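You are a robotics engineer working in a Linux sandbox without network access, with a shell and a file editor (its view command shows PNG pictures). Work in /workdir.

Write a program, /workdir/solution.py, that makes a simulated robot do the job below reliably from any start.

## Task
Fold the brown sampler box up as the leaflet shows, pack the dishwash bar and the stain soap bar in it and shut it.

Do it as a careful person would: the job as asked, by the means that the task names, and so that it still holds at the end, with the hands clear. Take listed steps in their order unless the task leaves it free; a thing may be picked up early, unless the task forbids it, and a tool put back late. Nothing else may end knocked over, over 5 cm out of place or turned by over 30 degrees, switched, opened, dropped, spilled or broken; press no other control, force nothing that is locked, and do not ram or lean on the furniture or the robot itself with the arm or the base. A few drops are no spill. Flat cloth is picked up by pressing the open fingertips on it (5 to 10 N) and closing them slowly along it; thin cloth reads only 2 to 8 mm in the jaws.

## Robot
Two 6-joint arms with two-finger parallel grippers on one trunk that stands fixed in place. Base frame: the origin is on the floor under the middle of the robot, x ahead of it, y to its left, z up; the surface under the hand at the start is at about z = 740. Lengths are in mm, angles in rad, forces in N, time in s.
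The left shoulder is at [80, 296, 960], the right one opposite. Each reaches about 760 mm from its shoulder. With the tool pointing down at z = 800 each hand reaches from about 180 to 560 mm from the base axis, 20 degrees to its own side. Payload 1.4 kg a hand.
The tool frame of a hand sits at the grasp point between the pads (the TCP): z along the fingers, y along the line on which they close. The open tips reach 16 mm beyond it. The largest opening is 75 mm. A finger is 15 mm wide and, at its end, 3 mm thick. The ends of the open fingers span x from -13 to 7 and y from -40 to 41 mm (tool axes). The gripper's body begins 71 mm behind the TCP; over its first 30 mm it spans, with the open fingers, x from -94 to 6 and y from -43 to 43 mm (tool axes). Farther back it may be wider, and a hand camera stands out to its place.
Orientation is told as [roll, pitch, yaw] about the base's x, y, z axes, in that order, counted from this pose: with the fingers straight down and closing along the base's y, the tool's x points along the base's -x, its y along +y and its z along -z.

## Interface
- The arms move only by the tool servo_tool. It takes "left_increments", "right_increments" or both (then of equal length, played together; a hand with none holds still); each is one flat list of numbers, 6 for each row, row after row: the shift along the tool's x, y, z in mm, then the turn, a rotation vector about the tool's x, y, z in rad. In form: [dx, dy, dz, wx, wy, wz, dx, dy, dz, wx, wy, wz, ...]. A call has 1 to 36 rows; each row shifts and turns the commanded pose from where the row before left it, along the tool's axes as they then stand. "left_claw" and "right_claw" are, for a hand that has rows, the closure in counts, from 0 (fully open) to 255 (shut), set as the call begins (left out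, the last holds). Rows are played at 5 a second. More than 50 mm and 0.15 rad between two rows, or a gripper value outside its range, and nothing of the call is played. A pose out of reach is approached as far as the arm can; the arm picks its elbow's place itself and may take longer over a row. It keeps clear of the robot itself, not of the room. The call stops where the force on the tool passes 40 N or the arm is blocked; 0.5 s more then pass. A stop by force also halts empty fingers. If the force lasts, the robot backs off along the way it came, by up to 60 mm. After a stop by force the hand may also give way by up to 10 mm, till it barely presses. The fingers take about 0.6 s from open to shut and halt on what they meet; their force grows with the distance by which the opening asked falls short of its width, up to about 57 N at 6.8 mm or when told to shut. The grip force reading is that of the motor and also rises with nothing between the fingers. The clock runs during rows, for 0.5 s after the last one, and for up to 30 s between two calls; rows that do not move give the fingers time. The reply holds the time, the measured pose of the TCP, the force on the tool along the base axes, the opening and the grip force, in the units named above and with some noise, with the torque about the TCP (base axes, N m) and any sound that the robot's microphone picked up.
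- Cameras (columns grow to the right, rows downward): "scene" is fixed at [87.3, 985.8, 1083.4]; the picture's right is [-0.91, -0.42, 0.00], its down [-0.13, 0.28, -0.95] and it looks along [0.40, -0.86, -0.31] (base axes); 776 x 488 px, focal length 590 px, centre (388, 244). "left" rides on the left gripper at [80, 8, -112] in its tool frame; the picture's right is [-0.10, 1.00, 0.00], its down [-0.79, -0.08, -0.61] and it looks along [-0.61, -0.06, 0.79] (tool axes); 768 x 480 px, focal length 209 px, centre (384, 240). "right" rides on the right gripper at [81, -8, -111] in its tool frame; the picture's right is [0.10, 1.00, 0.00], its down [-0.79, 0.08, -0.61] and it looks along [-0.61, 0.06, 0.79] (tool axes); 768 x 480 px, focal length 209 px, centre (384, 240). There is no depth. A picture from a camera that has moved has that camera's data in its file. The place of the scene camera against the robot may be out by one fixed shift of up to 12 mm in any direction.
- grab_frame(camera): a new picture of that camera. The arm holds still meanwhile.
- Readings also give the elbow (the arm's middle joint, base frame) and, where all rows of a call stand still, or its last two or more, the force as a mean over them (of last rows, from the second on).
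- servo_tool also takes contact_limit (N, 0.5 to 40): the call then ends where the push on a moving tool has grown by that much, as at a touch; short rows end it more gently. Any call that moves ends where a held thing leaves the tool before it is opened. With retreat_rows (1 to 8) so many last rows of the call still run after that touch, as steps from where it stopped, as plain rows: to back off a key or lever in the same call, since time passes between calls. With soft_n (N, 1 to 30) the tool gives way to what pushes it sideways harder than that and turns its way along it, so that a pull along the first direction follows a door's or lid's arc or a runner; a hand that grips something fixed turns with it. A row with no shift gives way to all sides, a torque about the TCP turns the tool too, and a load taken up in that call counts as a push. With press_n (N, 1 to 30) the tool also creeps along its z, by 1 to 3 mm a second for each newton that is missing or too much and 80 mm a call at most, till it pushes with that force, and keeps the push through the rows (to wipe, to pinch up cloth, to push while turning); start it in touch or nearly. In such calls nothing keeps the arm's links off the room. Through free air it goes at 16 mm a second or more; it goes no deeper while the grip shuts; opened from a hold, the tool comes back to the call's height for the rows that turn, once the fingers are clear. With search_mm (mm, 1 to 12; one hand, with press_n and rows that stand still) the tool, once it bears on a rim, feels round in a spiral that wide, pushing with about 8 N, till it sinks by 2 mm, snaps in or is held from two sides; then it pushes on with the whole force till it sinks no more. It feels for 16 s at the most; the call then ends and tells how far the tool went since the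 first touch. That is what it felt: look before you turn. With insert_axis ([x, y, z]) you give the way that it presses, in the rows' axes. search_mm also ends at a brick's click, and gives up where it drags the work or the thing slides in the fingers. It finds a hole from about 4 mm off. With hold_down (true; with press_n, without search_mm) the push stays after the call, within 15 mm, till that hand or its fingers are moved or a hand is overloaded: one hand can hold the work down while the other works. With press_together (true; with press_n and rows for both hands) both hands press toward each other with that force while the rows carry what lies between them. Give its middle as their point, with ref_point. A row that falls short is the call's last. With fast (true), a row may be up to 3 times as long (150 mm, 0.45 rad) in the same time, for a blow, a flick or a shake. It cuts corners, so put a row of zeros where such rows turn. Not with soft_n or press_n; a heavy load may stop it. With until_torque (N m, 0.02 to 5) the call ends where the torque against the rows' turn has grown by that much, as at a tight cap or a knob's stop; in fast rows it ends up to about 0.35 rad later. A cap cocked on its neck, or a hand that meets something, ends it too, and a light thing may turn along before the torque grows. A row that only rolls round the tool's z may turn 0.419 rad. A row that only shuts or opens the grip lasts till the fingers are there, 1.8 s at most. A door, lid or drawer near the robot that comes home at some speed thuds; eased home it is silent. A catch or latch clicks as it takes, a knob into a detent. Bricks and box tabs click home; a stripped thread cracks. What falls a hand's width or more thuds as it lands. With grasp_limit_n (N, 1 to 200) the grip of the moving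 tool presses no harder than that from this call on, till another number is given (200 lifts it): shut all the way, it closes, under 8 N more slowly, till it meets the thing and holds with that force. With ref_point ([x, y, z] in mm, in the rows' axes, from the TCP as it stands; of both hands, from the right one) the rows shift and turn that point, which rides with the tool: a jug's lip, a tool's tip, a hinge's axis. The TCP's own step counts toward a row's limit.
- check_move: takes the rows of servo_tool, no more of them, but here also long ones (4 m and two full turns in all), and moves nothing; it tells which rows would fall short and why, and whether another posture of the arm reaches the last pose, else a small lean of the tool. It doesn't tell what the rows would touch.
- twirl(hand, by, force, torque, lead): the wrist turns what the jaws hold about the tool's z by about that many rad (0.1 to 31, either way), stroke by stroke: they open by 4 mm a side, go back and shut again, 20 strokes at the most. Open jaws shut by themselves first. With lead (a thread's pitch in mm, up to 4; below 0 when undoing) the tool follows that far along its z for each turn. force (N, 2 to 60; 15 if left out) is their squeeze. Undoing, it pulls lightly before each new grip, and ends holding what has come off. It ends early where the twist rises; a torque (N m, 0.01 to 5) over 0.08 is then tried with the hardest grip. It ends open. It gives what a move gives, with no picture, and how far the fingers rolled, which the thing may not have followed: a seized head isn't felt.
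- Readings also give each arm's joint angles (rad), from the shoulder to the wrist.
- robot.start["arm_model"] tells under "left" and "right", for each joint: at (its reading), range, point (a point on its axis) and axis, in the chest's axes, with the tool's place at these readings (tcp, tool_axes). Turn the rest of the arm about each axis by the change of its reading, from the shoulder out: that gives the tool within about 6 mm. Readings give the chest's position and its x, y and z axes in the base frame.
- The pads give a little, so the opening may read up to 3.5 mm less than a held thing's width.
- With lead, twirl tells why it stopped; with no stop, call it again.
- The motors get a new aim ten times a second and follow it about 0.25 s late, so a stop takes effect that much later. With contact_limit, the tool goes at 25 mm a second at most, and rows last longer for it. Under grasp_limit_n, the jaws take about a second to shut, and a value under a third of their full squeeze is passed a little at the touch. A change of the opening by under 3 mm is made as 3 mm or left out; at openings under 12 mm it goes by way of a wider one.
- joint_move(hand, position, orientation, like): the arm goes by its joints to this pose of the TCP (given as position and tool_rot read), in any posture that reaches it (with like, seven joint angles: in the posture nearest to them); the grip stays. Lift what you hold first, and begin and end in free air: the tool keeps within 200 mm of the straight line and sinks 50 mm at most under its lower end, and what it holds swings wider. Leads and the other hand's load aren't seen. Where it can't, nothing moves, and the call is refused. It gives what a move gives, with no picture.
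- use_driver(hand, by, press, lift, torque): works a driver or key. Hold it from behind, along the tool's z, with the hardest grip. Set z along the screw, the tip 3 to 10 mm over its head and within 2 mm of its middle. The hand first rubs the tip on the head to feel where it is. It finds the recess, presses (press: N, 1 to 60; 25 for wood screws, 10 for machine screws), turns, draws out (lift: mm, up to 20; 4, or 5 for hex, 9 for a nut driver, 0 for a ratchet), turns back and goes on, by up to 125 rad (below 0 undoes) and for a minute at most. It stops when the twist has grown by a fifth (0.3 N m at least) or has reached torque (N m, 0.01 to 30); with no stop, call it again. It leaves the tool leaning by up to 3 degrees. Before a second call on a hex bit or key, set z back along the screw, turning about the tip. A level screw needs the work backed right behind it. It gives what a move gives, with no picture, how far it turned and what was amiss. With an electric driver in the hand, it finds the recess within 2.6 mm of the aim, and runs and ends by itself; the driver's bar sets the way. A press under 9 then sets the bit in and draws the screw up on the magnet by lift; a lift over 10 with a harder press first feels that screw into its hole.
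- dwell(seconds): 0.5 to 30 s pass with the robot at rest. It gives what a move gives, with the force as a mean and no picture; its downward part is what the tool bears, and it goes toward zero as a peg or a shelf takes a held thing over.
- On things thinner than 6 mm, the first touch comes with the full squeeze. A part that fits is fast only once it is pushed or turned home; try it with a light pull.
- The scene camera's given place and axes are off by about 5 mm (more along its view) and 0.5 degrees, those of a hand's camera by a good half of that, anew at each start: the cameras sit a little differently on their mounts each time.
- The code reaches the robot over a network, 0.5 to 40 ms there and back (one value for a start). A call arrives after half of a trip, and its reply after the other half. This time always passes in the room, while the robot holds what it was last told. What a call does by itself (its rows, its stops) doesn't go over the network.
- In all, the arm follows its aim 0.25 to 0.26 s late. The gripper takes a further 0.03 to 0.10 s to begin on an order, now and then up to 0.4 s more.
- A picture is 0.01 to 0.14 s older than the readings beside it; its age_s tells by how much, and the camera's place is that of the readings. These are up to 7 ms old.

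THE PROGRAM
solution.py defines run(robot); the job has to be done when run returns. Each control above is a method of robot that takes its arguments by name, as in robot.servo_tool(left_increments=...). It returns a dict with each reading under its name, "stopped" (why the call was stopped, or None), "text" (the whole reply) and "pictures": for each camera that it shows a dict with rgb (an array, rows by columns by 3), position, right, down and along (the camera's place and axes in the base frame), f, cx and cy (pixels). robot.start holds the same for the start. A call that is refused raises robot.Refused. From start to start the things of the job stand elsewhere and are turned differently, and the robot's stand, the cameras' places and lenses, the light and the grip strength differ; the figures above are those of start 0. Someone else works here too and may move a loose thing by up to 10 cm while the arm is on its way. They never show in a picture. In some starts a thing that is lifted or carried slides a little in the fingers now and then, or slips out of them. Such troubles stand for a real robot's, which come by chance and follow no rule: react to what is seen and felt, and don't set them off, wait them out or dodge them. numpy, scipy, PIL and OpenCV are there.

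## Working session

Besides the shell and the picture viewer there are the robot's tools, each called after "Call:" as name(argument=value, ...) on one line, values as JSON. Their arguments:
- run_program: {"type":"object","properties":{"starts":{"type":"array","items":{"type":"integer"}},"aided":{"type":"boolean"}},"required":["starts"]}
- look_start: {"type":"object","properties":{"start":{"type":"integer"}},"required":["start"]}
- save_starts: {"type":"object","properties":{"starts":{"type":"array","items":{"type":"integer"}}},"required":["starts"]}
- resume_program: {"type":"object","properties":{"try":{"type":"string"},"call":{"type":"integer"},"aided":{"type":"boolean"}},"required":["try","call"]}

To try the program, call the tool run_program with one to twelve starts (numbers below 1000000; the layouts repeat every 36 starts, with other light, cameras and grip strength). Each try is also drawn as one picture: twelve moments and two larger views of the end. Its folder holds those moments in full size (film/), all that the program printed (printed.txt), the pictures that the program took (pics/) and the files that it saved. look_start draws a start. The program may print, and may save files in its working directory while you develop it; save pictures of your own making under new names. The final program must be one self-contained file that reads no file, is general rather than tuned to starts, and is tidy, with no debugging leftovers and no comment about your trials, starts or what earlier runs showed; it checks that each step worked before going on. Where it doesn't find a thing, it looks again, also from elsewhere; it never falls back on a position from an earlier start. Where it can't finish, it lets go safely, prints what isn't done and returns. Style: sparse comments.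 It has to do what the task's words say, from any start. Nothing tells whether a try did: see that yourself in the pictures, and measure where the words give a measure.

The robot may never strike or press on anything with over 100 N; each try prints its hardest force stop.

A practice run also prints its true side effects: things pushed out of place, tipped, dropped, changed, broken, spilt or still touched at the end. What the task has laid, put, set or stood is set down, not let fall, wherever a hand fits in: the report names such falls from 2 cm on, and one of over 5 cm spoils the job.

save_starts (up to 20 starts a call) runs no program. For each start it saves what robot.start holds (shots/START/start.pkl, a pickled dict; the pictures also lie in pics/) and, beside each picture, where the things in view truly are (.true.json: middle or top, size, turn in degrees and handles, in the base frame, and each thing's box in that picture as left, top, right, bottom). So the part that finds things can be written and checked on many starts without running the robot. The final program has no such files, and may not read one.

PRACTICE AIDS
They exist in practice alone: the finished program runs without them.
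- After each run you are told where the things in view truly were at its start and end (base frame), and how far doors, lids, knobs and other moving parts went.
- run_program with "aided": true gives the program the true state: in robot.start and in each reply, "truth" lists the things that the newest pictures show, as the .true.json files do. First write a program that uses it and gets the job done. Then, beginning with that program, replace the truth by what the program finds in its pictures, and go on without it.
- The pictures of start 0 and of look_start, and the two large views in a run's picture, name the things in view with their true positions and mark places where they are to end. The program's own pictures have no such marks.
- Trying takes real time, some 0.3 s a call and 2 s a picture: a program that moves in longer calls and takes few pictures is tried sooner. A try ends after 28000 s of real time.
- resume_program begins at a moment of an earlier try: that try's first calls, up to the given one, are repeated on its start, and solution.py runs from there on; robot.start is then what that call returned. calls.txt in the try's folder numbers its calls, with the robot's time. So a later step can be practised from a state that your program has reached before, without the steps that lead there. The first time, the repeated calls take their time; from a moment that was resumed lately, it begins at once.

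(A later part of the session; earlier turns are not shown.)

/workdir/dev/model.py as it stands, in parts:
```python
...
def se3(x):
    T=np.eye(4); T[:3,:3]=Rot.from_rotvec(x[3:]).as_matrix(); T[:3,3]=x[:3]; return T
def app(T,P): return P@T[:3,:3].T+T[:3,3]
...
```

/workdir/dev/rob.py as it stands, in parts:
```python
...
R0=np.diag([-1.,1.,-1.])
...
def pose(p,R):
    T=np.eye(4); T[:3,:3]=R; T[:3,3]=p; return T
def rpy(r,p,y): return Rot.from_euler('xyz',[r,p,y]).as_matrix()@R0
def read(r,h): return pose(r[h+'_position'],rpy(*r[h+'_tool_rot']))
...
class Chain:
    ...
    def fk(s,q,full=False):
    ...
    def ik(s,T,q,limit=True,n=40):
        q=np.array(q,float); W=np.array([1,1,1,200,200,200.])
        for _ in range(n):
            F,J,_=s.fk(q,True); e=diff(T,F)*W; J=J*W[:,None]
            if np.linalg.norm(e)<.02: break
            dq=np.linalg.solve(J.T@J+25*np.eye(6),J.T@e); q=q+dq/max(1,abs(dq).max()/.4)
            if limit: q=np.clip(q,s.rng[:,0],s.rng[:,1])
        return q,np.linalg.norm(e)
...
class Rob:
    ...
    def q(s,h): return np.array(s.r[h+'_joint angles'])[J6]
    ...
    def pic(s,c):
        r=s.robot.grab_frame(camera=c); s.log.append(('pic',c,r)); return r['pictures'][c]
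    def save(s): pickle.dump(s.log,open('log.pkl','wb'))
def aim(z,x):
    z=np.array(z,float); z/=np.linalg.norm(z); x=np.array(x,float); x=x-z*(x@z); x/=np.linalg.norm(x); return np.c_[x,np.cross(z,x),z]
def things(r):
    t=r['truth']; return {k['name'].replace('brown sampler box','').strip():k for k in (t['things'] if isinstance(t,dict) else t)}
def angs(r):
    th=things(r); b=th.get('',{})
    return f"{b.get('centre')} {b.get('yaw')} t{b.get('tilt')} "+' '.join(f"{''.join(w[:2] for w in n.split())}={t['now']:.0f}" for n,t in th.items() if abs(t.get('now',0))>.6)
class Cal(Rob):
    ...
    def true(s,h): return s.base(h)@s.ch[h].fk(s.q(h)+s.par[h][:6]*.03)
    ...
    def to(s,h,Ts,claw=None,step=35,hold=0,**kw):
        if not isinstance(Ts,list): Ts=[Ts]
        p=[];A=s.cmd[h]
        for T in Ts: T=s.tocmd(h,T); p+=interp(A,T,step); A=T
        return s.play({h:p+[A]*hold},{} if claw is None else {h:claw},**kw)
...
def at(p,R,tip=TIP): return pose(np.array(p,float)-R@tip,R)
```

```bash
cd /workdir; cat > solution.py <<'E'
import sys; sys.path.insert(0,'/workdir/dev')
from rob import *
def run(robot):
    R=Cal(robot,pickle.load(open('/workdir/dev/par13.pkl','rb')))
    B=se3(np.r_[452,91,737,0,0,np.radians(4.3)]); Bi=np.linalg.inv(B); h='left'
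    def rep(tag):
        T=Bi@R.true(h); w=R.r[h+'_gripper_width']/2
        print(tag,*app(T,np.array([[1,w,16],[1,-w,16]])),R.r[h+'_force'],R.r[h+'_gripper_width'],R.r[h+'_grip_force'],angs(R.r)[:60],R.r.get('sound',''))
    def P(u,zz,deg,w):
        t=np.radians(deg); M=aim([-np.sin(t),0,-np.cos(t)],[0,1,0])
        s=np.sign(M[0,1])
        return B@at([u,0,zz],M,np.array([1,s*w/2,16]))
    R.to(h,P(-78,100,-2,75),claw=0)
    R.to(h,P(-78,10,-2,75)); rep('above'); R.pic(h)
    for zz in (3,0,-4):
        R.to(h,P(-78,zz,-2,75),hold=1); rep(f'down {zz}')
    R.to(h,P(-78,-4,-1,75),hold=6,claw=255,grasp_limit_n=7); rep('shut'); R.pic(h)
    w=R.r[h+'_gripper_width']; u=-78-(75-w)/2
    for d in (3,8,15,25,35,45):
        R.to(h,P(u,-4,d,w)); rep(f'roll {d}')
    R.pic(h);R.pic('scene')
    R.to(h,P(u,-4,45,w),hold=5,claw=0); rep('open')
    R.to(h,P(u+30,40,45,w)); rep('away')
    for t in (2,10,30):
        R.r=robot.dwell(seconds=t); rep('dwell')
    R.pic('scene')
    R.save()
E
```

```text
(no output)
```

Call:
run_program(starts=[13], aided=true)

```text
start 13: the program ran to its end; ended at 63 s after 22 calls; force stops 0; side effects: none; picture: runs/007_start13/film.png
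truly, at the start (base frame, mm): brown sampler box middle [452.0, 91.0, 741.0], turned 4.0 degrees; dishwash bar middle [325.0, -253.0, 749.0], turned 169.0 degrees; brown sampler box inside top [452.0, 93.0, 743.0], turned 4.0 degrees; stain soap bar middle [450.0, -267.0, 749.0], turned 138.0 degrees; brown sampler box left lid wing middle [331.0, 302.0, 741.0], turned to 0.0 degrees (shut 90.0, open 0.0); brown sampler box inner wall middle [466.0, -84.0, 741.0], turned to 0.0 degrees (shut 90.0, open 0.0); brown sampler box left front ear middle [346.0, -25.0, 741.0], turned to -0.0 degrees (shut 90.0, open 0.0); brown sampler box lid flap middle [428.0, 407.0, 741.0], turned to 0.0 degrees (shut 90.0, open 0.0); brown sampler box wall top middle [463.0, -52.0, 741.0], turned to -0.0 degrees (shut 90.0, open 0.0); brown sampler box lid middle [436.0, 307.0, 741.0], turned to 0.0 degrees (shut 90.0, open 0.0); brown sampler box front wall middle [461.0, -20.0, 741.0], turned to -0.0 degrees (shut 90.0, open 0.0); brown sampler box left back ear middle [329.0, 189.0, 741.0], turned to 0.0 degrees (shut 90.0, open 0.0); brown sampler box left side middle [337.0, 82.0, 741.0], turned to -0.0 degrees (shut 90.0, open 0.0); brown sampler box back wall middle [444.0, 201.0, 741.0], turned to -0.0 degrees (shut 90.0, open 0.0); brown sampler box right lid wing middle [539.0, 318.0, 741.0], turned to 0.0 degrees (shut 90.0, open 0.0); brown sampler box right front ear middle [576.0, -7.0, 741.0], turned to -0.0 degrees (shut 90.0, open 0.0)
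truly, at the end (base frame, mm): brown sampler box middle [494.0, 76.0, 741.0], turned 9.0 degrees; dishwash bar middle [325.0, -253.0, 749.0], turned 169.0 degrees; brown sampler box inside top [494.0, 78.0, 743.0], turned 9.0 degrees; stain soap bar middle [450.0, -267.0, 749.0], turned 138.0 degrees; brown sampler box front wall middle [512.0, -33.0, 742.0], turned to 0.1 degrees (shut 90.0, open 0.0); brown sampler box wall top middle [517.0, -65.0, 742.0], turned to -0.0 degrees (shut 90.0, open 0.0); brown sampler box left side middle [380.0, 58.0, 742.0], turned to 0.4 degrees (shut 90.0, open 0.0); brown sampler box left front ear middle [398.0, -48.0, 742.0], turned to 0.0 degrees (shut 90.0, open 0.0); brown sampler box inner wall middle [522.0, -96.0, 742.0], turned to -0.0 degrees (shut 90.0, open 0.0); brown sampler box right side middle [609.0, 95.0, 742.0], turned to 0.1 degrees (shut 90.0, open 0.0); brown sampler box right front ear middle [626.0, -11.0, 742.0], turned to 0.4 degrees (shut 90.0, open 0.0); brown sampler box back wall middle [477.0, 186.0, 742.0], turned to 0.0 degrees (shut 90.0, open 0.0); brown sampler box left back ear middle [363.0, 164.0, 742.0], turned to 0.4 degrees (shut 90.0, open 0.0); brown sampler box right back ear middle [591.0, 201.0, 742.0], turned to 0.3 degrees (shut 90.0, open 0.0); brown sampler box lid middle [460.0, 290.0, 742.0], turned to -0.0 degrees (shut 90.0, open 0.0); brown sampler box left lid wing middle [356.0, 277.0, 742.0], turned to 0.1 degrees (shut 90.0, open 0.0)
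truly, parts that move: brown sampler box left lid wing turns from 90 (shut) to 0 (open) degrees: 0 at the start, 0 to 0.1 on the way, 0.1 at the end; brown sampler box inner wall turns from 90 (shut) to 0 (open) degrees: 0 at the start, 0 to 0 on the way, -0 at the end; brown sampler box left front ear turns from 90 (shut) to 0 (open) degrees: -0 at the start, -0 to -0 on the way, 0 at the end; brown sampler box lid flap turns from 90 (shut) to 0 (open) degrees: 0 at the start, 0 to 0 on the way, 0 at the end; brown sampler box wall top turns from 90 (shut) to 0 (open) degrees: -0 at the start, -0 to -0 on the way, -0 at the end; brown sampler box lid turns from 90 (shut) to 0 (open) degrees: 0 at the start, -0.1 to 0 on the way, -0 at the end; brown sampler box front wall turns from 90 (shut) to 0 (open) degrees: -0 at the start, -0 to 0.2 on the way, 0.1 at the end; brown sampler box left back ear turns from 90 (shut) to 0 (open) degrees: 0 at the start, 0 to 0.4 on the way, 0.4 at the end
above [-83.6   5.3  10.3] [-158.6    4.4    9.2] [-0.4, 0.4, 3.3] 75.0 0.0 [452.0, 91.0, 741.0] 4.0 t0  
down 3 [-79.6   1.    3.2] [-154.6    0.1    1.1] [-1.0, 0.8, 3.0] 75.0 0.0 [452.0, 91.0, 741.0] 4.0 t0  
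down 0 [-79.4   1.8   2.4] [-154.3    0.9    0.1] [-1.3, 0.8, 7.5] 74.9 0.0 [452.0, 91.0, 741.0] 4.0 t0  
down -4 [-79.2   1.7   2.5] [-154.     1.    -0.1] [2.7, -2.9, 16.1] 74.9 0.1 [452.0, 91.0, 741.0] 4.0 t0  
shut [-81.9   1.8   2.2] [-146.9    1.4    0. ] [-0.3, -4.4, 12.8] 65.0 8.8 [450.0, 91.0, 741.0] 4.0 t0  
roll 3 [-82.2   2.3   2. ] [-147.1    1.8    4.3] [-6.4, 1.6, 11.8] 64.9 7.8 [450.0, 91.0, 741.0] 4.0 t0 lesi=5 
roll 8 [-81.8   1.4   2.5] [-146.     0.9   10.2] [-4.2, -0.6, 11.7] 64.7 6.5 [450.0, 91.0, 741.0] 4.0 t0 lesi=10 
roll 15 [-86.8   1.6   3.8] [-136.2    1.    16. ] [5.3, -2.8, 9.4] 50.9 0.1 [447.0, 90.0, 741.0] 4.0 t0  
roll 25 [-93.6   0.7   5.7] [-123.3    0.3   18.8] [-4.8, 2.6, 4.6] 32.4 0.1 [444.0, 89.0, 741.0] 4.0 t0  
unreachable left [351.9  82.5 764.7] 2.3 [ 0.6  1.3  0.8  1.5  1.2 -1. ]
roll 35 [-97.9  -0.8   7.7] [-112.6   -1.    16.7] [-8.0, 3.6, 3.0] 17.2 0.1 [444.0, 89.0, 741.0] 4.0 t0  
unreachable left [357.7  82.9 767.3] 106.8 [ 0.5  1.7  0.   1.5  1.1 -1.1]
roll 45 [-60.7 -34.5   3.5] [-60.7 -34.5   3.5] [1.7, 1.2, 19.2] 0.0 13.3 [463.0, 79.0, 741.0] 6.0 t0  
unreachable left [357.7  82.9 767.3] 151.2 [ 0.5  1.4  0.6  1.5  1.1 -1.1]
open [-61.1 -30.2   3.7] [-121.6  -28.    45.8] [2.7, -4.3, 22.8] 73.7 0.1 [463.0, 79.0, 741.0] 6.0 t0  
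unreachable left [387.6  85.2 811.3] 147.7 [ 0.5  1.5  0.   1.5  1.2 -1.1]
away [ 57.5 -73.2  27.4] [-15.7 -60.7  37.6] [2.5, -1.3, -2.9] 74.9 0.1 [494.0, 76.0, 741.0] 9.0 t0  
dwell [ 59.7 -74.5  28.3] [-13.5 -61.9  37.9] [-2.6, 1.1, -1.1] 74.9 0.1 [494.0, 76.0, 741.0] 9.0 t0  
dwell [ 61.  -74.   29.4] [-12.3 -61.6  38.8] [0.6, -0.3, -1.6] 74.9 0.1 [494.0, 76.0, 741.0] 9.0 t0  
dwell [ 62.  -74.3  30.5] [-11.3 -61.7  39.5] [1.3, -0.5, 0.2] 74.9 0.1 [494.0, 76.0, 741.0] 9.0 t0
```

```bash
cd /workdir; cat > solution.py <<'E'
import sys; sys.path.insert(0,'/workdir/dev')
from rob import *
def run(robot):
    R=Cal(robot,pickle.load(open('/workdir/dev/par13.pkl','rb'))); h='left'
    def box():
        th=things(R.r); c=np.array(th['']['centre'][:2]); d=np.array(th['lid']['pivot'][:2])-np.array(th['front wall']['pivot'][:2])
        return se3(np.r_[c,737,0,0,np.arctan2(-d[0],d[1])])
    def lift(name,hinge,out,xh,deg,F,press):
        B=box(); Bi=np.linalg.inv(B); out=np.r_[out,0.]; hinge=np.r_[hinge,0.]
        def rep(tag):
            T=Bi@R.true(h); w=R.r[h+'_gripper_width']/2
            print(name,tag,*app(T,np.array([[1,w,16],[1,-w,16]])),R.r[h+'_force'],R.r[h+'_gripper_width'],R.r[h+'_grip_force'],angs(R.r)[27:],R.r.get('sound',''))
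        def P(u,zz,deg,w):
            t=np.radians(deg); M=aim(out*np.sin(t)+[0,0,-np.cos(t)],xh)
            s=-np.sign(M[:,1]@out)
            return B@at(hinge-out*u+[0,0,zz],M,np.array([1,s*w/2,16]))
        R.to(h,P(9,80,-2,75),claw=0)
        R.to(h,P(9,10,-2,75),hold=1)
        R.to(h,P(9,-press,-2,75),step=6)
        R.to(h,P(9,-press,-2,75),hold=4,claw=255,grasp_limit_n=F); rep('shut')
        w=R.r[h+'_gripper_width']; u=9-(75-w)/2
        R.to(h,[P(u,-press,d,w) for d in np.linspace(0,deg,int(deg/6)+1)]); rep('roll')
        R.pic(h);R.pic('scene')
        R.to(h,P(u,-press,deg,w),hold=2,claw=0); rep('open')
        R.to(h,P(u+10,20,deg,w)); R.to(h,P(u+10,90,deg,w)); rep('away')
        R.r=robot.dwell(seconds=20); rep('dwell')
    R.to(h,pose([330,400,900],rpy(0,0,0))); R.pic('scene'); R.r=robot.dwell(seconds=.5)
    lift('flap',[0,292.6],[0,1],[-1,0,0],50,12,7)
    lift('wing',[-82,235],[-1,0],[0,1,0],35,12,7)
    lift('side',[-86.5,30],[-1,0],[0,1,0],25,12,7)
    R.pic('scene')
    R.save()
E
```

```text
(no output)
```

Call:
run_program(starts=[13], aided=true)

```text
start 13: the program crashed; ended at 77 s after 25 calls; force stops 0; side effects: none; picture: runs/008_start13/film.png
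truly, at the start (base frame, mm): brown sampler box middle [452.0, 91.0, 741.0], turned 4.0 degrees; dishwash bar middle [325.0, -253.0, 749.0], turned 169.0 degrees; brown sampler box inside top [452.0, 93.0, 743.0], turned 4.0 degrees; stain soap bar middle [450.0, -267.0, 749.0], turned 138.0 degrees; brown sampler box left lid wing middle [331.0, 302.0, 741.0], turned to 0.0 degrees (shut 90.0, open 0.0); brown sampler box inner wall middle [466.0, -84.0, 741.0], turned to 0.0 degrees (shut 90.0, open 0.0); brown sampler box left front ear middle [346.0, -25.0, 741.0], turned to -0.0 degrees (shut 90.0, open 0.0); brown sampler box lid flap middle [428.0, 407.0, 741.0], turned to 0.0 degrees (shut 90.0, open 0.0); brown sampler box wall top middle [463.0, -52.0, 741.0], turned to -0.0 degrees (shut 90.0, open 0.0); brown sampler box lid middle [436.0, 307.0, 741.0], turned to 0.0 degrees (shut 90.0, open 0.0); brown sampler box front wall middle [461.0, -20.0, 741.0], turned to -0.0 degrees (shut 90.0, open 0.0); brown sampler box left back ear middle [329.0, 189.0, 741.0], turned to 0.0 degrees (shut 90.0, open 0.0); brown sampler box left side middle [337.0, 82.0, 741.0], turned to -0.0 degrees (shut 90.0, open 0.0); brown sampler box back wall middle [444.0, 201.0, 741.0], turned to -0.0 degrees (shut 90.0, open 0.0); brown sampler box right lid wing middle [539.0, 318.0, 741.0], turned to 0.0 degrees (shut 90.0, open 0.0); brown sampler box right front ear middle [576.0, -7.0, 741.0], turned to -0.0 degrees (shut 90.0, open 0.0)
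truly, at the end (base frame, mm): brown sampler box middle [447.0, 98.0, 742.0], turned 5.0 degrees; dishwash bar middle [325.0, -253.0, 749.0], turned 169.0 degrees; brown sampler box inside top [447.0, 100.0, 743.0], turned 5.0 degrees; stain soap bar middle [450.0, -267.0, 749.0], turned 138.0 degrees; brown sampler box left lid wing middle [326.0, 309.0, 744.0], turned to 7.1 degrees (shut 90.0, open 0.0); brown sampler box lid middle [430.0, 314.0, 741.0], turned to 0.0 degrees (shut 90.0, open 0.0); brown sampler box lid flap middle [422.0, 414.0, 745.0], turned to 7.2 degrees (shut 90.0, open 0.0); brown sampler box left back ear middle [323.0, 196.0, 742.0], turned to 0.0 degrees (shut 90.0, open 0.0); brown sampler box back wall middle [438.0, 209.0, 742.0], turned to -0.0 degrees (shut 90.0, open 0.0); brown sampler box right lid wing middle [534.0, 325.0, 742.0], turned to 0.1 degrees (shut 90.0, open 0.0); brown sampler box right back ear middle [554.0, 215.0, 742.0], turned to -0.0 degrees (shut 90.0, open 0.0); brown sampler box left side middle [332.0, 89.0, 742.0], turned to 0.1 degrees (shut 90.0, open 0.0); brown sampler box inner wall middle [461.0, -76.0, 742.0], turned to -0.0 degrees (shut 90.0, open 0.0); brown sampler box left front ear middle [340.0, -18.0, 742.0], turned to 0.0 degrees (shut 90.0, open 0.0); brown sampler box wall top middle [458.0, -45.0, 742.0], turned to 0.0 degrees (shut 90.0, open 0.0); brown sampler box right side middle [562.0, 107.0, 742.0], turned to 0.0 degrees (shut 90.0, open 0.0)
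truly, parts that move: brown sampler box left lid wing turns from 90 (shut) to 0 (open) degrees: 0 at the start, 0 to 7.1 on the way, 7.1 at the end; brown sampler box inner wall turns from 90 (shut) to 0 (open) degrees: 0 at the start, 0 to 0 on the way, -0 at the end; brown sampler box left front ear turns from 90 (shut) to 0 (open) degrees: -0 at the start, -0 to -0 on the way, 0 at the end; brown sampler box lid flap turns from 90 (shut) to 0 (open) degrees: 0 at the start, 0 to 7.2 on the way, 7.2 at the end; brown sampler box wall top turns from 90 (shut) to 0 (open) degrees: -0 at the start, -0 to -0 on the way, 0 at the end; brown sampler box lid turns from 90 (shut) to 0 (open) degrees: 0 at the start, 0 to 0 on the way, 0 at the end; brown sampler box front wall turns from 90 (shut) to 0 (open) degrees: -0 at the start, -0 to -0 on the way, 0 at the end; brown sampler box left back ear turns from 90 (shut) to 0 (open) degrees: 0 at the start, 0 to 0 on the way, 0 at the end
flap shut [ -2.3 349.    1.7] [ -2.6 293.1   3.6] [1.8, 1.5, 19.5] 55.9 10.7   
flap roll [  0.2 324.4  36.1] [ -1.4 301.3   8.4] [-5.5, 0.3, 6.5] 36.1 0.1 0 lifl=7 
flap open [  2.3 343.6  66.9] [ -1.3 301.3   5.9] [-3.3, 0.1, 12.4] 74.3 0.1 0 lifl=7 
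flap away [  1.9 325.3 137.4] [  2.1 277.4  79.7] [1.5, -0.6, -3.3] 75.0 0.2  lifl=7 
flap dwell [  0.6 325.3 140.2] [  0.5 277.4  82.5] [2.2, 0.6, -1.8] 75.0 0.1  lifl=7 
wing shut [-83.1 239.1  -0.7] [-138.7  238.9   -2.3] [-3.1, -3.1, 28.6] 55.6 12.6  lifl=7 
wing roll [-92.2 239.6   7. ] [-119.5  238.9   26.2] [0.7, 0.0, 9.3] 33.4 0.1  leliwi=7 lifl=7 
wing open [-92.9 239.6   5.3] [-150.2  237.8   52.8] [5.1, -1.9, 13.8] 74.4 0.0  leliwi=7 lifl=7 
unreachable left [349.  324.2 856.1] 7.1 [ 0.   0.8  1.4  1.5  1.5 -1.5]
SHORT ['left hand out of reach, approached as far as the arm can: row 2 (row 2: joint 4 at its end (1 is at the shoulder); short by 19.0 mm and 0.0 rad)']
wing away [-60.  236.9  60.5] [-122.5  236.6  102. ] [-0.4, -0.8, -3.7] 75.0 0.1  leliwi=7 lifl=7 
wing dwell [-59.7 237.5  62.9] [-122.1  237.1  104.4] [1.2, -1.1, -2.3] 75.0 0.0  leliwi=7 lifl=7 
Traceback (most recent call last):
  File "solution.py", line 30, in run
    lift('side',[-86.5,30],[-1,0],[0,1,0],25,12,7)
    ~~~~^^^^^^^^^^^^^^^^^^^^^^^^^^^^^^^^^^^^^^^^^^
  File "solution.py", line 9, in lift
    B=box(); Bi=np.linalg.inv(B); out=np.r_[out,0.]; hinge=np.r_[hinge,0.]
  File "solution.py", line 6, in box
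    th=things(R.r); c=np.array(th['']['centre'][:2]); d=np.array(th['lid']['pivot'][:2])-np.array(th['front wall']['pivot'][:2])
                                                                                                  ~~^^^^^^^^^^^^^^
KeyError: 'front wall'
```

```bash
cd /workdir; cat > solution.py <<'E'
import sys; sys.path.insert(0,'/workdir/dev')
from rob import *
def run(robot):
    R=Cal(robot,pickle.load(open('/workdir/dev/par13.pkl','rb'))); h='left'
    def box():
        th=things(R.r); return se3(np.r_[th['']['centre'][:2],737,0,0,np.radians(th['']['yaw']+.2)])
    def rep(tag):
        T=np.linalg.inv(box())@R.true(h); w=R.r[h+'_gripper_width']/2
        print(tag,*app(T,np.array([[1,w,16],[1,-w,16]]))[:,1:],R.r[h+'_force'],R.r[h+'_torque'][0],R.r[h+'_gripper_width'],R.r[h+'_grip_force'],angs(R.r),R.r.get('sound',''))
    out=np.array([0,1.,0]); hinge=np.array([0,292.6,0]); xh=[-1,0,0]
    def lift(degs,F,press):
        B=box()
        def P(u,zz,deg,w):
            t=np.radians(deg); M=aim(out*np.sin(t)+[0,0,-np.cos(t)],xh)
            s=-np.sign(M[:,1]@out)
            return B@at(hinge-out*u+[0,0,zz],M,np.array([1,s*w/2,16]))
        R.to(h,P(14,80,-2,75),claw=0)
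        R.to(h,P(14,10,-2,75),hold=1)
        R.to(h,P(14,-press,-2,75),step=6)
        R.to(h,P(14,-press,-2,75),hold=4,claw=255,grasp_limit_n=F); rep('shut')
        w=R.r[h+'_gripper_width']; u=14-(75-w)/2
        for d in degs:
            R.to(h,P(u,-press,d,w)); rep(f'roll {d}')
            if R.r[h+'_grip_force']<2: break
        R.to(h,P(u,-press,d,w),hold=2,claw=0); rep('open')
        R.to(h,P(u,20,d,w)); R.to(h,P(u,90,d,w)); rep('away')
    R.to(h,pose([330,400,900],rpy(0,0,0))); R.pic('scene'); R.r=robot.dwell(seconds=.5)
    lift([6,12,18,24,30],12,6)
    lift([6,12,18,24,30,40,50],12,6)
    def G(r,deg):
        t=np.radians(deg); d=out*np.cos(t)+[0,0,np.sin(t)]
        return B@at(hinge+[0,0,1.5]+d*r,aim(-d,xh))
    for goal in (75,90,105,120,135):
        B=box(); a=things(R.r)['lid flap']['now']; a=max(a,35)
        R.to(h,G(90,a),claw=130); R.to(h,G(22,a)); R.to(h,G(22,a),hold=4,claw=255,grasp_limit_n=200); rep('grasp')
        R.to(h,[G(22,d) for d in np.linspace(a,goal,8)]); rep(f'fold {goal}')
        R.to(h,G(22,goal),hold=3,claw=30); rep('open')
        R.to(h,G(90,goal)); rep('away')
        R.r=robot.dwell(seconds=20); rep('dwell')
    R.pic('scene')
    R.save()
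E
```

```text
(no output)
```

Call:
run_program(starts=[13], aided=true)

```text
start 13: the program ran to its end; ended at 193 s after 57 calls; force stops 3, the hardest at 40 N; side effects: none; picture: runs/009_start13/film.png
truly, at the start (base frame, mm): brown sampler box middle [452.0, 91.0, 741.0], turned 4.0 degrees; dishwash bar middle [325.0, -253.0, 749.0], turned 169.0 degrees; brown sampler box inside top [452.0, 93.0, 743.0], turned 4.0 degrees; stain soap bar middle [450.0, -267.0, 749.0], turned 138.0 degrees; brown sampler box left lid wing middle [331.0, 302.0, 741.0], turned to 0.0 degrees (shut 90.0, open 0.0); brown sampler box inner wall middle [466.0, -84.0, 741.0], turned to 0.0 degrees (shut 90.0, open 0.0); brown sampler box left front ear middle [346.0, -25.0, 741.0], turned to -0.0 degrees (shut 90.0, open 0.0); brown sampler box lid flap middle [428.0, 407.0, 741.0], turned to 0.0 degrees (shut 90.0, open 0.0); brown sampler box wall top middle [463.0, -52.0, 741.0], turned to -0.0 degrees (shut 90.0, open 0.0); brown sampler box lid middle [436.0, 307.0, 741.0], turned to 0.0 degrees (shut 90.0, open 0.0); brown sampler box front wall middle [461.0, -20.0, 741.0], turned to -0.0 degrees (shut 90.0, open 0.0); brown sampler box left back ear middle [329.0, 189.0, 741.0], turned to 0.0 degrees (shut 90.0, open 0.0); brown sampler box left side middle [337.0, 82.0, 741.0], turned to -0.0 degrees (shut 90.0, open 0.0); brown sampler box back wall middle [444.0, 201.0, 741.0], turned to -0.0 degrees (shut 90.0, open 0.0); brown sampler box right lid wing middle [539.0, 318.0, 741.0], turned to 0.0 degrees (shut 90.0, open 0.0); brown sampler box right front ear middle [576.0, -7.0, 741.0], turned to -0.0 degrees (shut 90.0,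 open 0.0)
truly, at the end (base frame, mm): brown sampler box middle [457.0, 31.0, 742.0], turned 7.0 degrees; dishwash bar middle [325.0, -253.0, 749.0], turned 169.0 degrees; brown sampler box inside top [457.0, 33.0, 743.0], turned 7.0 degrees; stain soap bar middle [450.0, -267.0, 749.0], turned 138.0 degrees; brown sampler box lid middle [430.0, 246.0, 741.0], turned to -0.0 degrees (shut 90.0, open 0.0); brown sampler box lid flap middle [418.0, 346.0, 743.0], turned to 2.4 degrees (shut 90.0, open 0.0); brown sampler box left lid wing middle [326.0, 236.0, 742.0], turned to 0.2 degrees (shut 90.0, open 0.0); brown sampler box back wall middle [443.0, 141.0, 741.0], turned to 0.0 degrees (shut 90.0, open 0.0); brown sampler box right lid wing middle [534.0, 262.0, 742.0], turned to 0.2 degrees (shut 90.0, open 0.0); brown sampler box left back ear middle [329.0, 124.0, 742.0], turned to 0.1 degrees (shut 90.0, open 0.0); brown sampler box right back ear middle [558.0, 152.0, 742.0], turned to 0.0 degrees (shut 90.0, open 0.0); brown sampler box left front ear middle [355.0, -90.0, 742.0], turned to 0.0 degrees (shut 90.0, open 0.0); brown sampler box left side middle [342.0, 17.0, 742.0], turned to 0.0 degrees (shut 90.0, open 0.0); brown sampler box right side middle [572.0, 45.0, 742.0], turned to 0.0 degrees (shut 90.0, open 0.0); brown sampler box inner wall middle [478.0, -143.0, 742.0], turned to 0.0 degrees (shut 90.0, open 0.0); brown sampler box wall top middle [474.0, -111.0, 741.0], turned to 0.0 degrees (shut 90.0, open 0.0)
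truly, parts that move: brown sampler box left lid wing turns from 90 (shut) to 0 (open) degrees: 0 at the start, 0 to 0.2 on the way, 0.2 at the end; brown sampler box inner wall turns from 90 (shut) to 0 (open) degrees: 0 at the start, 0 to 0 on the way, 0 at the end; brown sampler box left front ear turns from 90 (shut) to 0 (open) degrees: -0 at the start, -0 to -0 on the way, 0 at the end; brown sampler box lid flap turns from 90 (shut) to 0 (open) degrees: 0 at the start, 0 to 10.4 on the way, 2.4 at the end; brown sampler box wall top turns from 90 (shut) to 0 (open) degrees: -0 at the start, -0 to -0 on the way, 0 at the end; brown sampler box lid turns from 90 (shut) to 0 (open) degrees: 0 at the start, -0.3 to 0 on the way, -0 at the end; brown sampler box front wall turns from 90 (shut) to 0 (open) degrees: -0 at the start, -0 to -0 on the way, -0 at the end; brown sampler box left back ear turns from 90 (shut) to 0 (open) degrees: 0 at the start, 0 to 0.1 on the way, 0.1 at the end
eachable left [404.4 439.6 799.3] 23.4 [-0.6  1.3  0.9  1.5  0.8 -0.8]
STOP stopped in row 2 (left hand): the force on the tool passed its limit at 40 N (the readings are from after the stop); the commanded pose is now the measured one
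grasp [312.5  16.2] [312.5  16.2] [1.1, 0.3, 1.1] -0.01 0.0 43.5 [451.0, 63.0, 742.0] 7.0 t0 lifl=3 
fold 90 [290.3  22.8] [290.3  22.8] [6.2, 0.9, -2.3] -0.1 0.0 43.4 [451.0, 63.0, 742.0] 7.0 t0 lifl=3 
open [325.5  22.9] [259.4  23.5] [0.3, 0.2, -0.5] -0.04 66.1 0.0 [451.0, 63.0, 742.0] 7.0 t0 lifl=3 
away [324.9  87.1] [258.8  87.7] [0.6, -0.2, -2.8] -0.05 66.1 0.1 [451.0, 63.0, 742.0] 7.0 t0 lifl=3 
dwell [324.4  90.4] [258.3  90.9] [2.0, 0.6, -1.6] -0.05 66.1 0.0 [451.0, 63.0, 742.0] 7.0 t0 lifl=3 
unreachable left [404.4 439.6 799.3] 23.4 [-0.6  1.3  0.9  1.5  0.8 -0.8]
SHORT ['left hand out of reach, approached as far as the arm can: row 8 (row 8: joint 4 at its end (1 is at the shoulder); short by 4.0 mm and 0.035 rad)']
grasp [330.4  20.8] [330.4  20.8] [1.0, 1.3, -0.3] -0.04 0.0 45.4 [454.0, 39.0, 742.0] 8.0 t0 lifl=2 
fold 105 [302.7  31.6] [302.7  31.6] [-6.6, 0.5, 2.0] -0.07 0.0 46.1 [454.0, 39.0, 742.0] 8.0 t0 lifl=2 
open [337.9  38.8] [272.9  24.5] [-1.7, 0.2, 0.7] -0.06 66.6 0.1 [454.0, 39.0, 742.0] 8.0 t0 lifl=2 
away [322.  101.2] [256.9  87. ] [1.3, 0.7, -1.8] -0.05 66.6 0.1 [454.0, 39.0, 742.0] 8.0 t0 lifl=2 
dwell [322.2 104.3] [257.2  89.9] [1.5, 1.0, -1.8] 0.01 66.6 0.1 [454.0, 39.0, 742.0] 8.0 t0 lifl=2 
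grasp [307.5  22.3] [307.5  22.3] [0.7, 0.6, -2.2] 0.01 0.0 45.6 [455.0, 36.0, 742.0] 8.0 t0 lifl=2 
fold 120 [274.9  27.6] [274.9  27.6] [-7.0, 1.6, 1.8] -0.08 0.0 45.9 [455.0, 36.0, 742.0] 8.0 t0 lifl=2 
open [307.9  44.3] [248.8  13.7] [-7.7, 1.8, 1.1] -0.1 66.6 0.0 [455.0, 36.0, 742.0] 8.0 t0 lifl=2 
away [275.9  99.3] [216.8  68.6] [0.5, -0.2, -2.0] 0.04 66.6 0.0 [455.0, 36.0, 742.0] 8.0 t0 lifl=2 
dwell [276.8 103.1] [218.   71.9] [2.7, -0.8, -0.7] 0.05 66.6 0.0 [455.0, 36.0, 742.0] 8.0 t0 lifl=2 
grasp [310.2  21. ] [310.2  21. ] [-0.4, 0.6, -2.8] 0.01 0.0 46.0 [457.0, 31.0, 742.0] 7.0 t0 lifl=2 
fold 135 [272.5  23.5] [272.5  23.5] [-6.9, 3.2, 1.1] -0.09 0.0 46.1 [457.0, 31.0, 742.0] 7.0 t0 lifl=2 
open [303.   53.2] [255.    7.6] [-4.6, 2.0, 3.1] -0.12 66.2 0.1 [457.0, 31.0, 742.0] 7.0 t0 lifl=2 
away [255.2  96.8] [206.  52.] [-7.2, 2.8, 1.6] 0.04 66.5 0.1 [457.0, 31.0, 742.0] 7.0 t0 lifl=2 
dwell [255.9  99.4] [207.2  54. ] [0.7, -0.2, 0.0] 0.0 66.5 0.1 [457.0, 31.0, 742.0] 7.0 t0 lifl=2
```

```bash
cd /workdir; head -c 3800 $(ls -d runs/* | tail -1)/printed.txt
```

```text
shut [342.9   2. ] [281.3   4.1] [-2.1, 0.6, 18.1] -0.04 61.6 8.1 [452.0, 96.0, 742.0] 4.0 t0  
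roll 6 [341.9  10.4] [283.4   4. ] [-1.7, 2.1, 17.5] -0.66 58.8 8.0 [452.0, 96.0, 742.0] 4.0 t0 lifl=10 
roll 12 [332.6  13.9] [289.2   4.5] [4.9, 0.0, 15.6] -0.47 44.4 0.1 [452.0, 96.0, 742.0] 4.0 t0 lifl=1 
open [357.8  23.5] [286.1   3.9] [-2.3, 2.7, 19.6] -0.52 74.3 0.0 [452.0, 97.0, 742.0] 5.0 t0 lifl=2 
away [350.1 100.8] [276.8  84.8] [0.9, 0.1, -1.8] 0.07 75.0 0.1 [452.0, 95.0, 742.0] 4.0 t0 lifl=2 
shut [342.8   2.2] [283.4   4.2] [-1.6, 1.6, 18.3] -0.34 59.5 11.5 [452.0, 100.0, 742.0] 4.0 t0 lifl=2 
roll 6 [342.2   9.9] [283.3   4.2] [3.1, 3.5, 18.2] -0.66 59.2 8.7 [452.0, 100.0, 741.0] 4.0 t0 lifl=10 
roll 12 [340.6  15.6] [291.8   4.7] [1.5, 0.0, 16.4] -0.37 50.0 0.0 [452.0, 98.0, 742.0] 4.0 t0 lifl=3 
open [362.3  23.4] [290.6   3.7] [-1.1, 4.1, 18.9] -0.6 74.3 0.0 [452.0, 98.0, 742.0] 4.0 t0 lifl=3 
away [353.8 100.5] [280.6  84.4] [-0.2, 0.2, -3.6] 0.06 75.0 0.0 [452.0, 97.0, 742.0] 4.0 t0 lifl=3 
unreachable left [425.2 475.5 799.3] 152.3 [-0.6  1.4  0.4  1.5  0.8 -0.8]
unreachable left [429.3 419.9 760.3] 33.7 [-0.6  1.5  0.6  1.5  0.7 -0.7]
STOP stopped in row 3 (left hand): the force on the tool passed its limit at 40 N (the readings are from after the stop); the commanded pose is now the measured one
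unreachable left [429.3 419.9 760.3] 33.7 [-0.6  1.5  0.6  1.5  0.7 -0.7]
STOP stopped in row 5 (left hand): the force on the tool passed its limit at 40 N (the readings are from after the stop); the commanded pose is now the measured one
grasp [348.3  11. ] [348.3  11. ] [-5.8, -5.6, 3.1] -0.07 0.0 0.1 [452.0, 92.0, 742.0] 5.0 t0 lifl=3 
unreachable left [429.3 419.9 760.3] 33.7 [-0.6  1.5  0.6  1.5  0.7 -0.7]
fold 75 [331.4  18.6] [331.4  18.6] [4.9, 1.9, -2.8] -0.07 0.0 0.0 [451.0, 63.0, 742.0] 7.0 t0 lifl=3 
open [364.7   9.1] [301.   26.4] [3.0, 0.4, -0.3] 0.04 66.2 0.1 [451.0, 63.0, 742.0] 7.0 t0 lifl=3 
away [382.4  71.7] [318.3  87.6] [1.0, 0.6, -2.0] -0.04 66.2 0.1 [451.0, 63.0, 742.0] 7.0 t0 lifl=3 
dwell [381.7  74.3] [317.7  90.5] [1.5, 0.6, -1.0] -0.03 66.2 0.0 [451.0, 63.0, 742.0] 7.0 t0 lifl=3 
unreachable left [404.4 439.6 799.3] 23.4 [-0.6  1.3  0.9  1.5  0.8 -0.8]
STOP stopped in row 2 (left hand): the force on the tool passed its limit at 40 N (the readings are from after the stop); the commanded pose is now the measured one
grasp [312.5  16.2] [312.5  16.2] [1.1, 0.3, 1.1] -0.01 0.0 43.5 [451.0, 63.0, 742.0] 7.0 t0 lifl=3 
fold 90 [290.3  22.8] [290.3  22.8] [6.2, 0.9, -2.3] -0.1 0.0 43.4 [451.0, 63.0, 742.0] 7.0 t0 lifl=3 
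open [325.5  22.9] [259.4  23.5] [0.3, 0.2, -0.5] -0.04 66.1 0.0 [451.0, 63.0, 742.0] 7.0 t0 lifl=3 
away [324.9  87.1] [258.8  87.7] [0.6, -0.2, -2.8] -0.05 66.1 0.1 [451.0, 63.0, 742.0] 7.0 t0 lifl=3 
dwell [324.4  90.4] [258.3  90.9] [2.0, 0.6, -1.6] -0.05 66.1 0.0 [451.0, 63.0, 742.0] 7.0 t0 lifl=3 
unreachable left [404.4 439.6 799.3] 23.4 [-0.6  1.3  0.9  1.5  0.8 -0.8]
SHORT ['left hand out of reach, approached as far as the arm can: row 8 (row 8: joint 4 at its end (1 is at the shoulder); short by 4.0 mm and 0.035 rad)']
grasp [330.4  20.8] [330.4  20.8] [1.0, 1.3, -0.3] -0.04 0.0 45.4 [454.0, 39.0, 742.0] 8.0 t0 lifl=2 
fold 105 [302.7  31.6] [302.7  31.6] [-6.6, 0.5, 2.0] -0.07 0.0 46.1 [454.0, 39.0, 742.0] 8.0 t0 lifl=2 
open [337.9  38.8] [272.9  24.5] [-1.7, 0.2, 0.7] -0.06 66.6 0.1 [454.0, 39.0, 742.0] 8.0 t0 lifl=2 
away [322.  101.2] [256.9  87. ] [1.3, 0.7, -1.8] -0.05 66.6 0.1 [454.0, 39.0, 742.0] 8.0 t0 lifl=2 
dwell [322.2 104.3] [257.2  89.9] [1.5, 1.0, -1.8] 0.01 66.6 0.1 [454.0, 39.0, 742.0] 8.0 t0 lifl=2 
grasp [307.5  22.3] [307.5  22.3] [0.7, 0.6, -2.2] 0.01 0.0 45.6 [455.0, 36.0, 742.0] 8.0 t0 lifl=2 
fold 120 [274.9  27.6] [274.9  27.6] [-7.0, 1.6, 1.8] 
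```

```bash
cd /workdir; cat > dev/dry.py <<'E'
import sys,runpy,os,json; sys.path.insert(0,'/workdir/dev')
from rob import *
class Fake:
    class Refused(Exception): pass
    def __init__(s,n):
        s.start=pickle.load(open(f'/workdir/shots/{n}/start.pkl','rb'))
        s.start['truth']=sum([json.load(open(f'/workdir/shots/{n}/pics/000_{c}.true.json'))['things'] for c in ('scene','left','right')],[])
        s.r=dict(s.start); s.ch={h:Chain(s.start,h) for h in H}; s.T={h:read(s.r,h) for h in H}; s.q={h:s.ch[h].at for h in H}
    def servo_tool(s,**k):
        s.r=dict(s.r); s.r['text']=''
        for h in H:
            rw=np.reshape(k.get(h+'_increments',[]),(-1,6)); assert len(rw)<=36
            for x in rw:
                assert np.linalg.norm(x[:3])<=50 and np.linalg.norm(x[3:])<=.15,x
                s.T[h]=s.T[h]@se3(x); s.q[h],e=s.ch[h].ik(s.T[h],s.q[h])
                if e>1: s.r['text']+=f'short by {h} {e:.0f} {s.q[h]}\n'; s.T[h]=s.ch[h].fk(s.q[h]); break
            s.r[h+'_position']=list(s.T[h][:3,3]); s.r[h+'_tool_rot']=list(Rot.from_matrix(s.T[h][:3,:3]@R0).as_euler('xyz'))
            s.r[h+'_joint angles']=list(np.insert(s.q[h],2,0)); s.r[h+'_grip_force']=10
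        return s.r
    def dwell(s,**k): return s.r
    def grab_frame(s,**k): return s.start
os.makedirs('/tmp/dry',exist_ok=True); os.chdir('/tmp/dry')
runpy.run_path('/workdir/solution.py')['run'](Fake(sys.argv[1]))
os.system("grep -E 'unreach|SHORT' out.txt | cut -c1-150 | head; echo dry ok")
E
cat >> dev/rob.py <<'E'
def quiet():
    import sys; sys.stdout=open('out.txt','w',buffering=1)
E
cat > dev/last.sh <<'E'
cat $(ls -d /workdir/runs/* | tail -1)/out.txt
E
cat > solution.py <<'E'
import sys; sys.path.insert(0,'/workdir/dev')
from rob import *
def run(robot):
    quiet()
    R=Cal(robot,pickle.load(open('/workdir/dev/par13.pkl','rb'))); h='left'
    def box():
        th=things(R.r); return se3(np.r_[th['']['centre'][:2],738,0,0,np.radians(th['']['yaw']+.2)])
    def rep(tag):
        print(tag,R.r[h+'_force'][2],R.r[h+'_gripper_width'],R.r[h+'_grip_force'],angs(R.r),R.r.get('sound',''))
    out=np.array([0,1.,0]); hinge=np.array([0,292.6,0]); xh=[-1,0,0]
    def lift(deg,F,press):
        B=box()
        def P(u,zz,deg,w):
            t=np.radians(deg); M=aim(out*np.sin(t)+[0,0,-np.cos(t)],xh)
            s=-np.sign(M[:,1]@out)
            return B@at(hinge-out*u+[0,0,zz],M,np.array([1,s*w/2,16]))
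        R.to(h,P(14,80,-2,75),claw=0)
        R.to(h,P(14,10,-2,75),hold=1)
        R.to(h,P(14,-press,-2,75),step=6)
        R.to(h,P(14,-press,-2,75),hold=4,claw=255,grasp_limit_n=F); rep('shut')
        w=R.r[h+'_gripper_width']; u=14-(75-w)/2
        R.to(h,[P(u,-press,d,w) for d in np.linspace(6,deg,int(deg/6))]); rep(f'roll {deg}')
        R.to(h,P(u,-press,deg,w),hold=2,claw=0); rep('open')
        R.to(h,[P(u,20,deg,w),P(u,80,0,w)]); rep('away')
    R.to(h,pose([330,400,900],rpy(0,0,0))); R.pic('scene'); R.r=robot.dwell(seconds=.5)
    for k in range(4):
        lift(30,14,9)
        if things(R.r)['lid flap']['now']>45: break
    def G(r,deg):
        t=np.radians(deg); d=out*np.cos(t)+[0,0,np.sin(t)]
        return B@at(hinge+[0,0,1.5]+d*r,aim(-d,xh))
    for goal in (90,105,120,135):
        B=box(); a=things(R.r)['lid flap']['now']; a=max(a,75)
        R.to(h,G(90,a),claw=0); R.to(h,G(22,a)); R.to(h,G(22,a),hold=4,claw=255,grasp_limit_n=200); rep('grasp')
        R.to(h,[G(22,d) for d in np.linspace(a,goal,8)]); rep(f'fold {goal}')
        R.to(h,G(22,goal),hold=3,claw=0); rep('open')
        R.to(h,G(90,goal)); rep('away')
        R.r=robot.dwell(seconds=20); rep('dwell')
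    R.pic('scene')
    R.save()
E
python3 dev/dry.py 13
```

```text
dry ok
```

Call:
run_program(starts=[13], aided=true)

```text
start 13: the program ran to its end; ended at 182 s after 60 calls; force stops 0; side effects: none; picture: runs/010_start13/film.png
truly, at the start (base frame, mm): brown sampler box middle [452.0, 91.0, 741.0], turned 4.0 degrees; dishwash bar middle [325.0, -253.0, 749.0], turned 169.0 degrees; brown sampler box inside top [452.0, 93.0, 743.0], turned 4.0 degrees; stain soap bar middle [450.0, -267.0, 749.0], turned 138.0 degrees; brown sampler box left lid wing middle [331.0, 302.0, 741.0], turned to 0.0 degrees (shut 90.0, open 0.0); brown sampler box inner wall middle [466.0, -84.0, 741.0], turned to 0.0 degrees (shut 90.0, open 0.0); brown sampler box left front ear middle [346.0, -25.0, 741.0], turned to -0.0 degrees (shut 90.0, open 0.0); brown sampler box lid flap middle [428.0, 407.0, 741.0], turned to 0.0 degrees (shut 90.0, open 0.0); brown sampler box wall top middle [463.0, -52.0, 741.0], turned to -0.0 degrees (shut 90.0, open 0.0); brown sampler box lid middle [436.0, 307.0, 741.0], turned to 0.0 degrees (shut 90.0, open 0.0); brown sampler box front wall middle [461.0, -20.0, 741.0], turned to -0.0 degrees (shut 90.0, open 0.0); brown sampler box left back ear middle [329.0, 189.0, 741.0], turned to 0.0 degrees (shut 90.0, open 0.0); brown sampler box left side middle [337.0, 82.0, 741.0], turned to -0.0 degrees (shut 90.0, open 0.0); brown sampler box back wall middle [444.0, 201.0, 741.0], turned to -0.0 degrees (shut 90.0, open 0.0); brown sampler box right lid wing middle [539.0, 318.0, 741.0], turned to 0.0 degrees (shut 90.0, open 0.0); brown sampler box right front ear middle [576.0, -7.0, 741.0], turned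 to -0.0 degrees (shut 90.0, open 0.0)
truly, at the end (base frame, mm): brown sampler box middle [453.0, -170.0, 741.0], turned -2.0 degrees; dishwash bar middle [318.0, -331.0, 749.0], turned 177.0 degrees; brown sampler box inside top [453.0, -169.0, 743.0], turned -2.0 degrees; stain soap bar middle [451.0, -402.0, 749.0], turned 178.0 degrees; brown sampler box lid flap middle [461.0, 146.0, 747.0], turned to 13.1 degrees (shut 90.0, open 0.0); brown sampler box lid middle [459.0, 46.0, 742.0], turned to -0.0 degrees (shut 90.0, open 0.0); brown sampler box right lid wing middle [563.0, 46.0, 742.0], turned to 0.3 degrees (shut 90.0, open 0.0); brown sampler box left lid wing middle [354.0, 52.0, 742.0], turned to 0.2 degrees (shut 90.0, open 0.0); brown sampler box back wall middle [456.0, -60.0, 742.0], turned to 0.0 degrees (shut 90.0, open 0.0); brown sampler box right back ear middle [571.0, -66.0, 742.0], turned to 0.1 degrees (shut 90.0, open 0.0); brown sampler box left back ear middle [340.0, -60.0, 742.0], turned to 0.2 degrees (shut 90.0, open 0.0); brown sampler box left side middle [337.0, -167.0, 742.0], turned to 0.1 degrees (shut 90.0, open 0.0); brown sampler box left front ear middle [334.0, -275.0, 742.0], turned to 0.6 degrees (shut 90.0, open 0.0); brown sampler box front wall middle [450.0, -281.0, 742.0], turned to 0.1 degrees (shut 90.0, open 0.0); brown sampler box wall top middle [449.0, -314.0, 742.0], turned to 0.0 degrees (shut 90.0, open 0.0); brown sampler box inner wall middle [448.0, -345.0, 742.0], turned to 0.0 degrees (shut 90.0, open 0.0)
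truly, parts that move: brown sampler box left lid wing turns from 90 (shut) to 0 (open) degrees: 0 at the start, 0 to 0.2 on the way, 0.2 at the end; brown sampler box inner wall turns from 90 (shut) to 0 (open) degrees: 0 at the start, 0 to 0.1 on the way, 0 at the end; brown sampler box left front ear turns from 90 (shut) to 0 (open) degrees: -0 at the start, -0 to 0.6 on the way, 0.6 at the end; brown sampler box lid flap turns from 90 (shut) to 0 (open) degrees: 0 at the start, 0 to 63.6 on the way, 13.1 at the end; brown sampler box wall top turns from 90 (shut) to 0 (open) degrees: -0 at the start, -0 to 0.1 on the way, 0 at the end; brown sampler box lid turns from 90 (shut) to 0 (open) degrees: 0 at the start, -0.9 to 0 on the way, -0 at the end; brown sampler box front wall turns from 90 (shut) to 0 (open) degrees: -0 at the start, -0 to 0.3 on the way, 0.1 at the end; brown sampler box left back ear turns from 90 (shut) to 0 (open) degrees: 0 at the start, 0 to 0.2 on the way, 0.2 at the end
```

```bash
sh /workdir/dev/last.sh
```

```text
shut 21.5 61.6 13.1 [452.0, 96.0, 742.0] 4.0 t0  
roll 30 12.0 41.9 0.1 [452.0, 99.0, 742.0] 4.0 t0 lifl=8 
open 19.1 74.2 0.1 [452.0, 99.0, 742.0] 4.0 t0 lifl=8 
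away -2.8 74.9 0.0 [452.0, 98.0, 742.0] 4.0 t0 lifl=8 
shut 21.3 58.9 12.8 [451.0, 103.0, 742.0] 4.0 t0 lifl=9 
roll 30 15.0 48.2 2.1 [452.0, 100.0, 742.0] 4.0 t0 lifl=42 
open 19.8 74.2 0.1 [452.0, 100.0, 742.0] 4.0 t0 lifl=18 
away -1.7 75.0 0.1 [452.0, 99.0, 742.0] 4.0 t0 lifl=18 
shut 19.6 57.7 10.6 [451.0, 105.0, 742.0] 4.0 t0 lifl=18 
roll 30 15.2 44.8 13.7 [451.0, 101.0, 742.0] 4.0 t0 lifl=51 
open 18.4 73.8 0.1 [451.0, 101.0, 742.0] 4.0 t0 lifl=24 
away -3.6 74.6 0.1 [451.0, 99.0, 742.0] 4.0 t0 lifl=24 
shut 21.4 57.1 9.9 [450.0, 106.0, 742.0] 4.0 t0 lifl=24 
roll 30 16.3 45.2 1.8 [450.0, 104.0, 742.0] 4.0 t0 lifl=64 
open 19.8 74.2 0.1 [450.0, 104.0, 742.0] 4.0 t0 lifl=29 
away -2.4 75.0 0.0 [450.0, 102.0, 742.0] 4.0 t0 lifl=29 
grasp 8.9 5.9 60.1 [452.0, 68.0, 742.0] 4.0 t0 lifl=36 
fold 90 12.0 6.5 60.2 [452.0, 68.0, 742.0] 4.0 t0 lifl=38 
open 2.1 75.0 0.1 [452.0, 68.0, 742.0] 4.0 t0 lifl=30 
away -2.0 75.0 0.2 [452.0, 68.0, 742.0] 4.0 t0 lifl=30 
dwell -0.8 75.0 0.1 [452.0, 68.0, 742.0] 4.0 t0 lifl=30 
grasp 7.4 5.5 60.5 [453.0, 34.0, 741.0] 4.0 t0 lifl=35 
STOP stopped in row 8 (left hand): the held thing left the tool; the commanded pose is now the measured one
fold 105 -0.3 0.0 42.3 [449.0, 11.0, 741.0] 4.0 t0 lifl=22 
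open 1.1 75.0 0.1 [449.0, 11.0, 741.0] 4.0 t0 lifl=22 
away -2.0 75.0 0.1 [449.0, 11.0, 741.0] 4.0 t0 lifl=22 
dwell -1.7 75.0 0.1 [449.0, 11.0, 741.0] 4.0 t0 lifl=22 
grasp 4.5 5.3 60.0 [451.0, -23.0, 742.0] 4.0 t0 lifl=30 
STOP stopped in row 7 (left hand): the held thing left the tool; the commanded pose is now the measured one
fold 120 -0.4 0.0 42.3 [447.0, -52.0, 742.0] 3.0 t0 lifl=25 
open 1.8 74.9 0.0 [449.0, -96.0, 741.0] 2.0 t0 lifl=8 
away -2.7 75.0 0.1 [449.0, -100.0, 741.0] 1.0 t0 lifl=22 
dwell -1.7 75.0 0.0 [449.0, -100.0, 741.0] 1.0 t0 lifl=22 
grasp 2.6 0.0 40.5 [450.0, -140.0, 741.0] 1.0 t0 lifl=24 
unreachable left [444.4 165.7 766.4] 86.5 [0.5 1.4 0.5 1.5 2.2 0.7]
fold 135 3.6 0.0 40.9 [450.0, -140.0, 742.0] 1.0 t0 lifl=19 
unreachable left [444.4 165.7 766.4] 17.4 [0.5 1.6 0.3 1.5 2.2 0.7]
open 17.6 73.9 0.1 [452.0, -150.0, 742.0] 0.0 t0 li=-1 
unreachable left [445.4 117.6 814.5] 130.4 [0.6 1.4 0.4 1.4 2.2 0.8]
away -2.9 74.9 0.0 [453.0, -170.0, 741.0] -2.0 t0 lifl=13 
dwell -3.2 74.9 0.0 [453.0, -170.0, 741.0] -2.0 t0 lifl=13 
```

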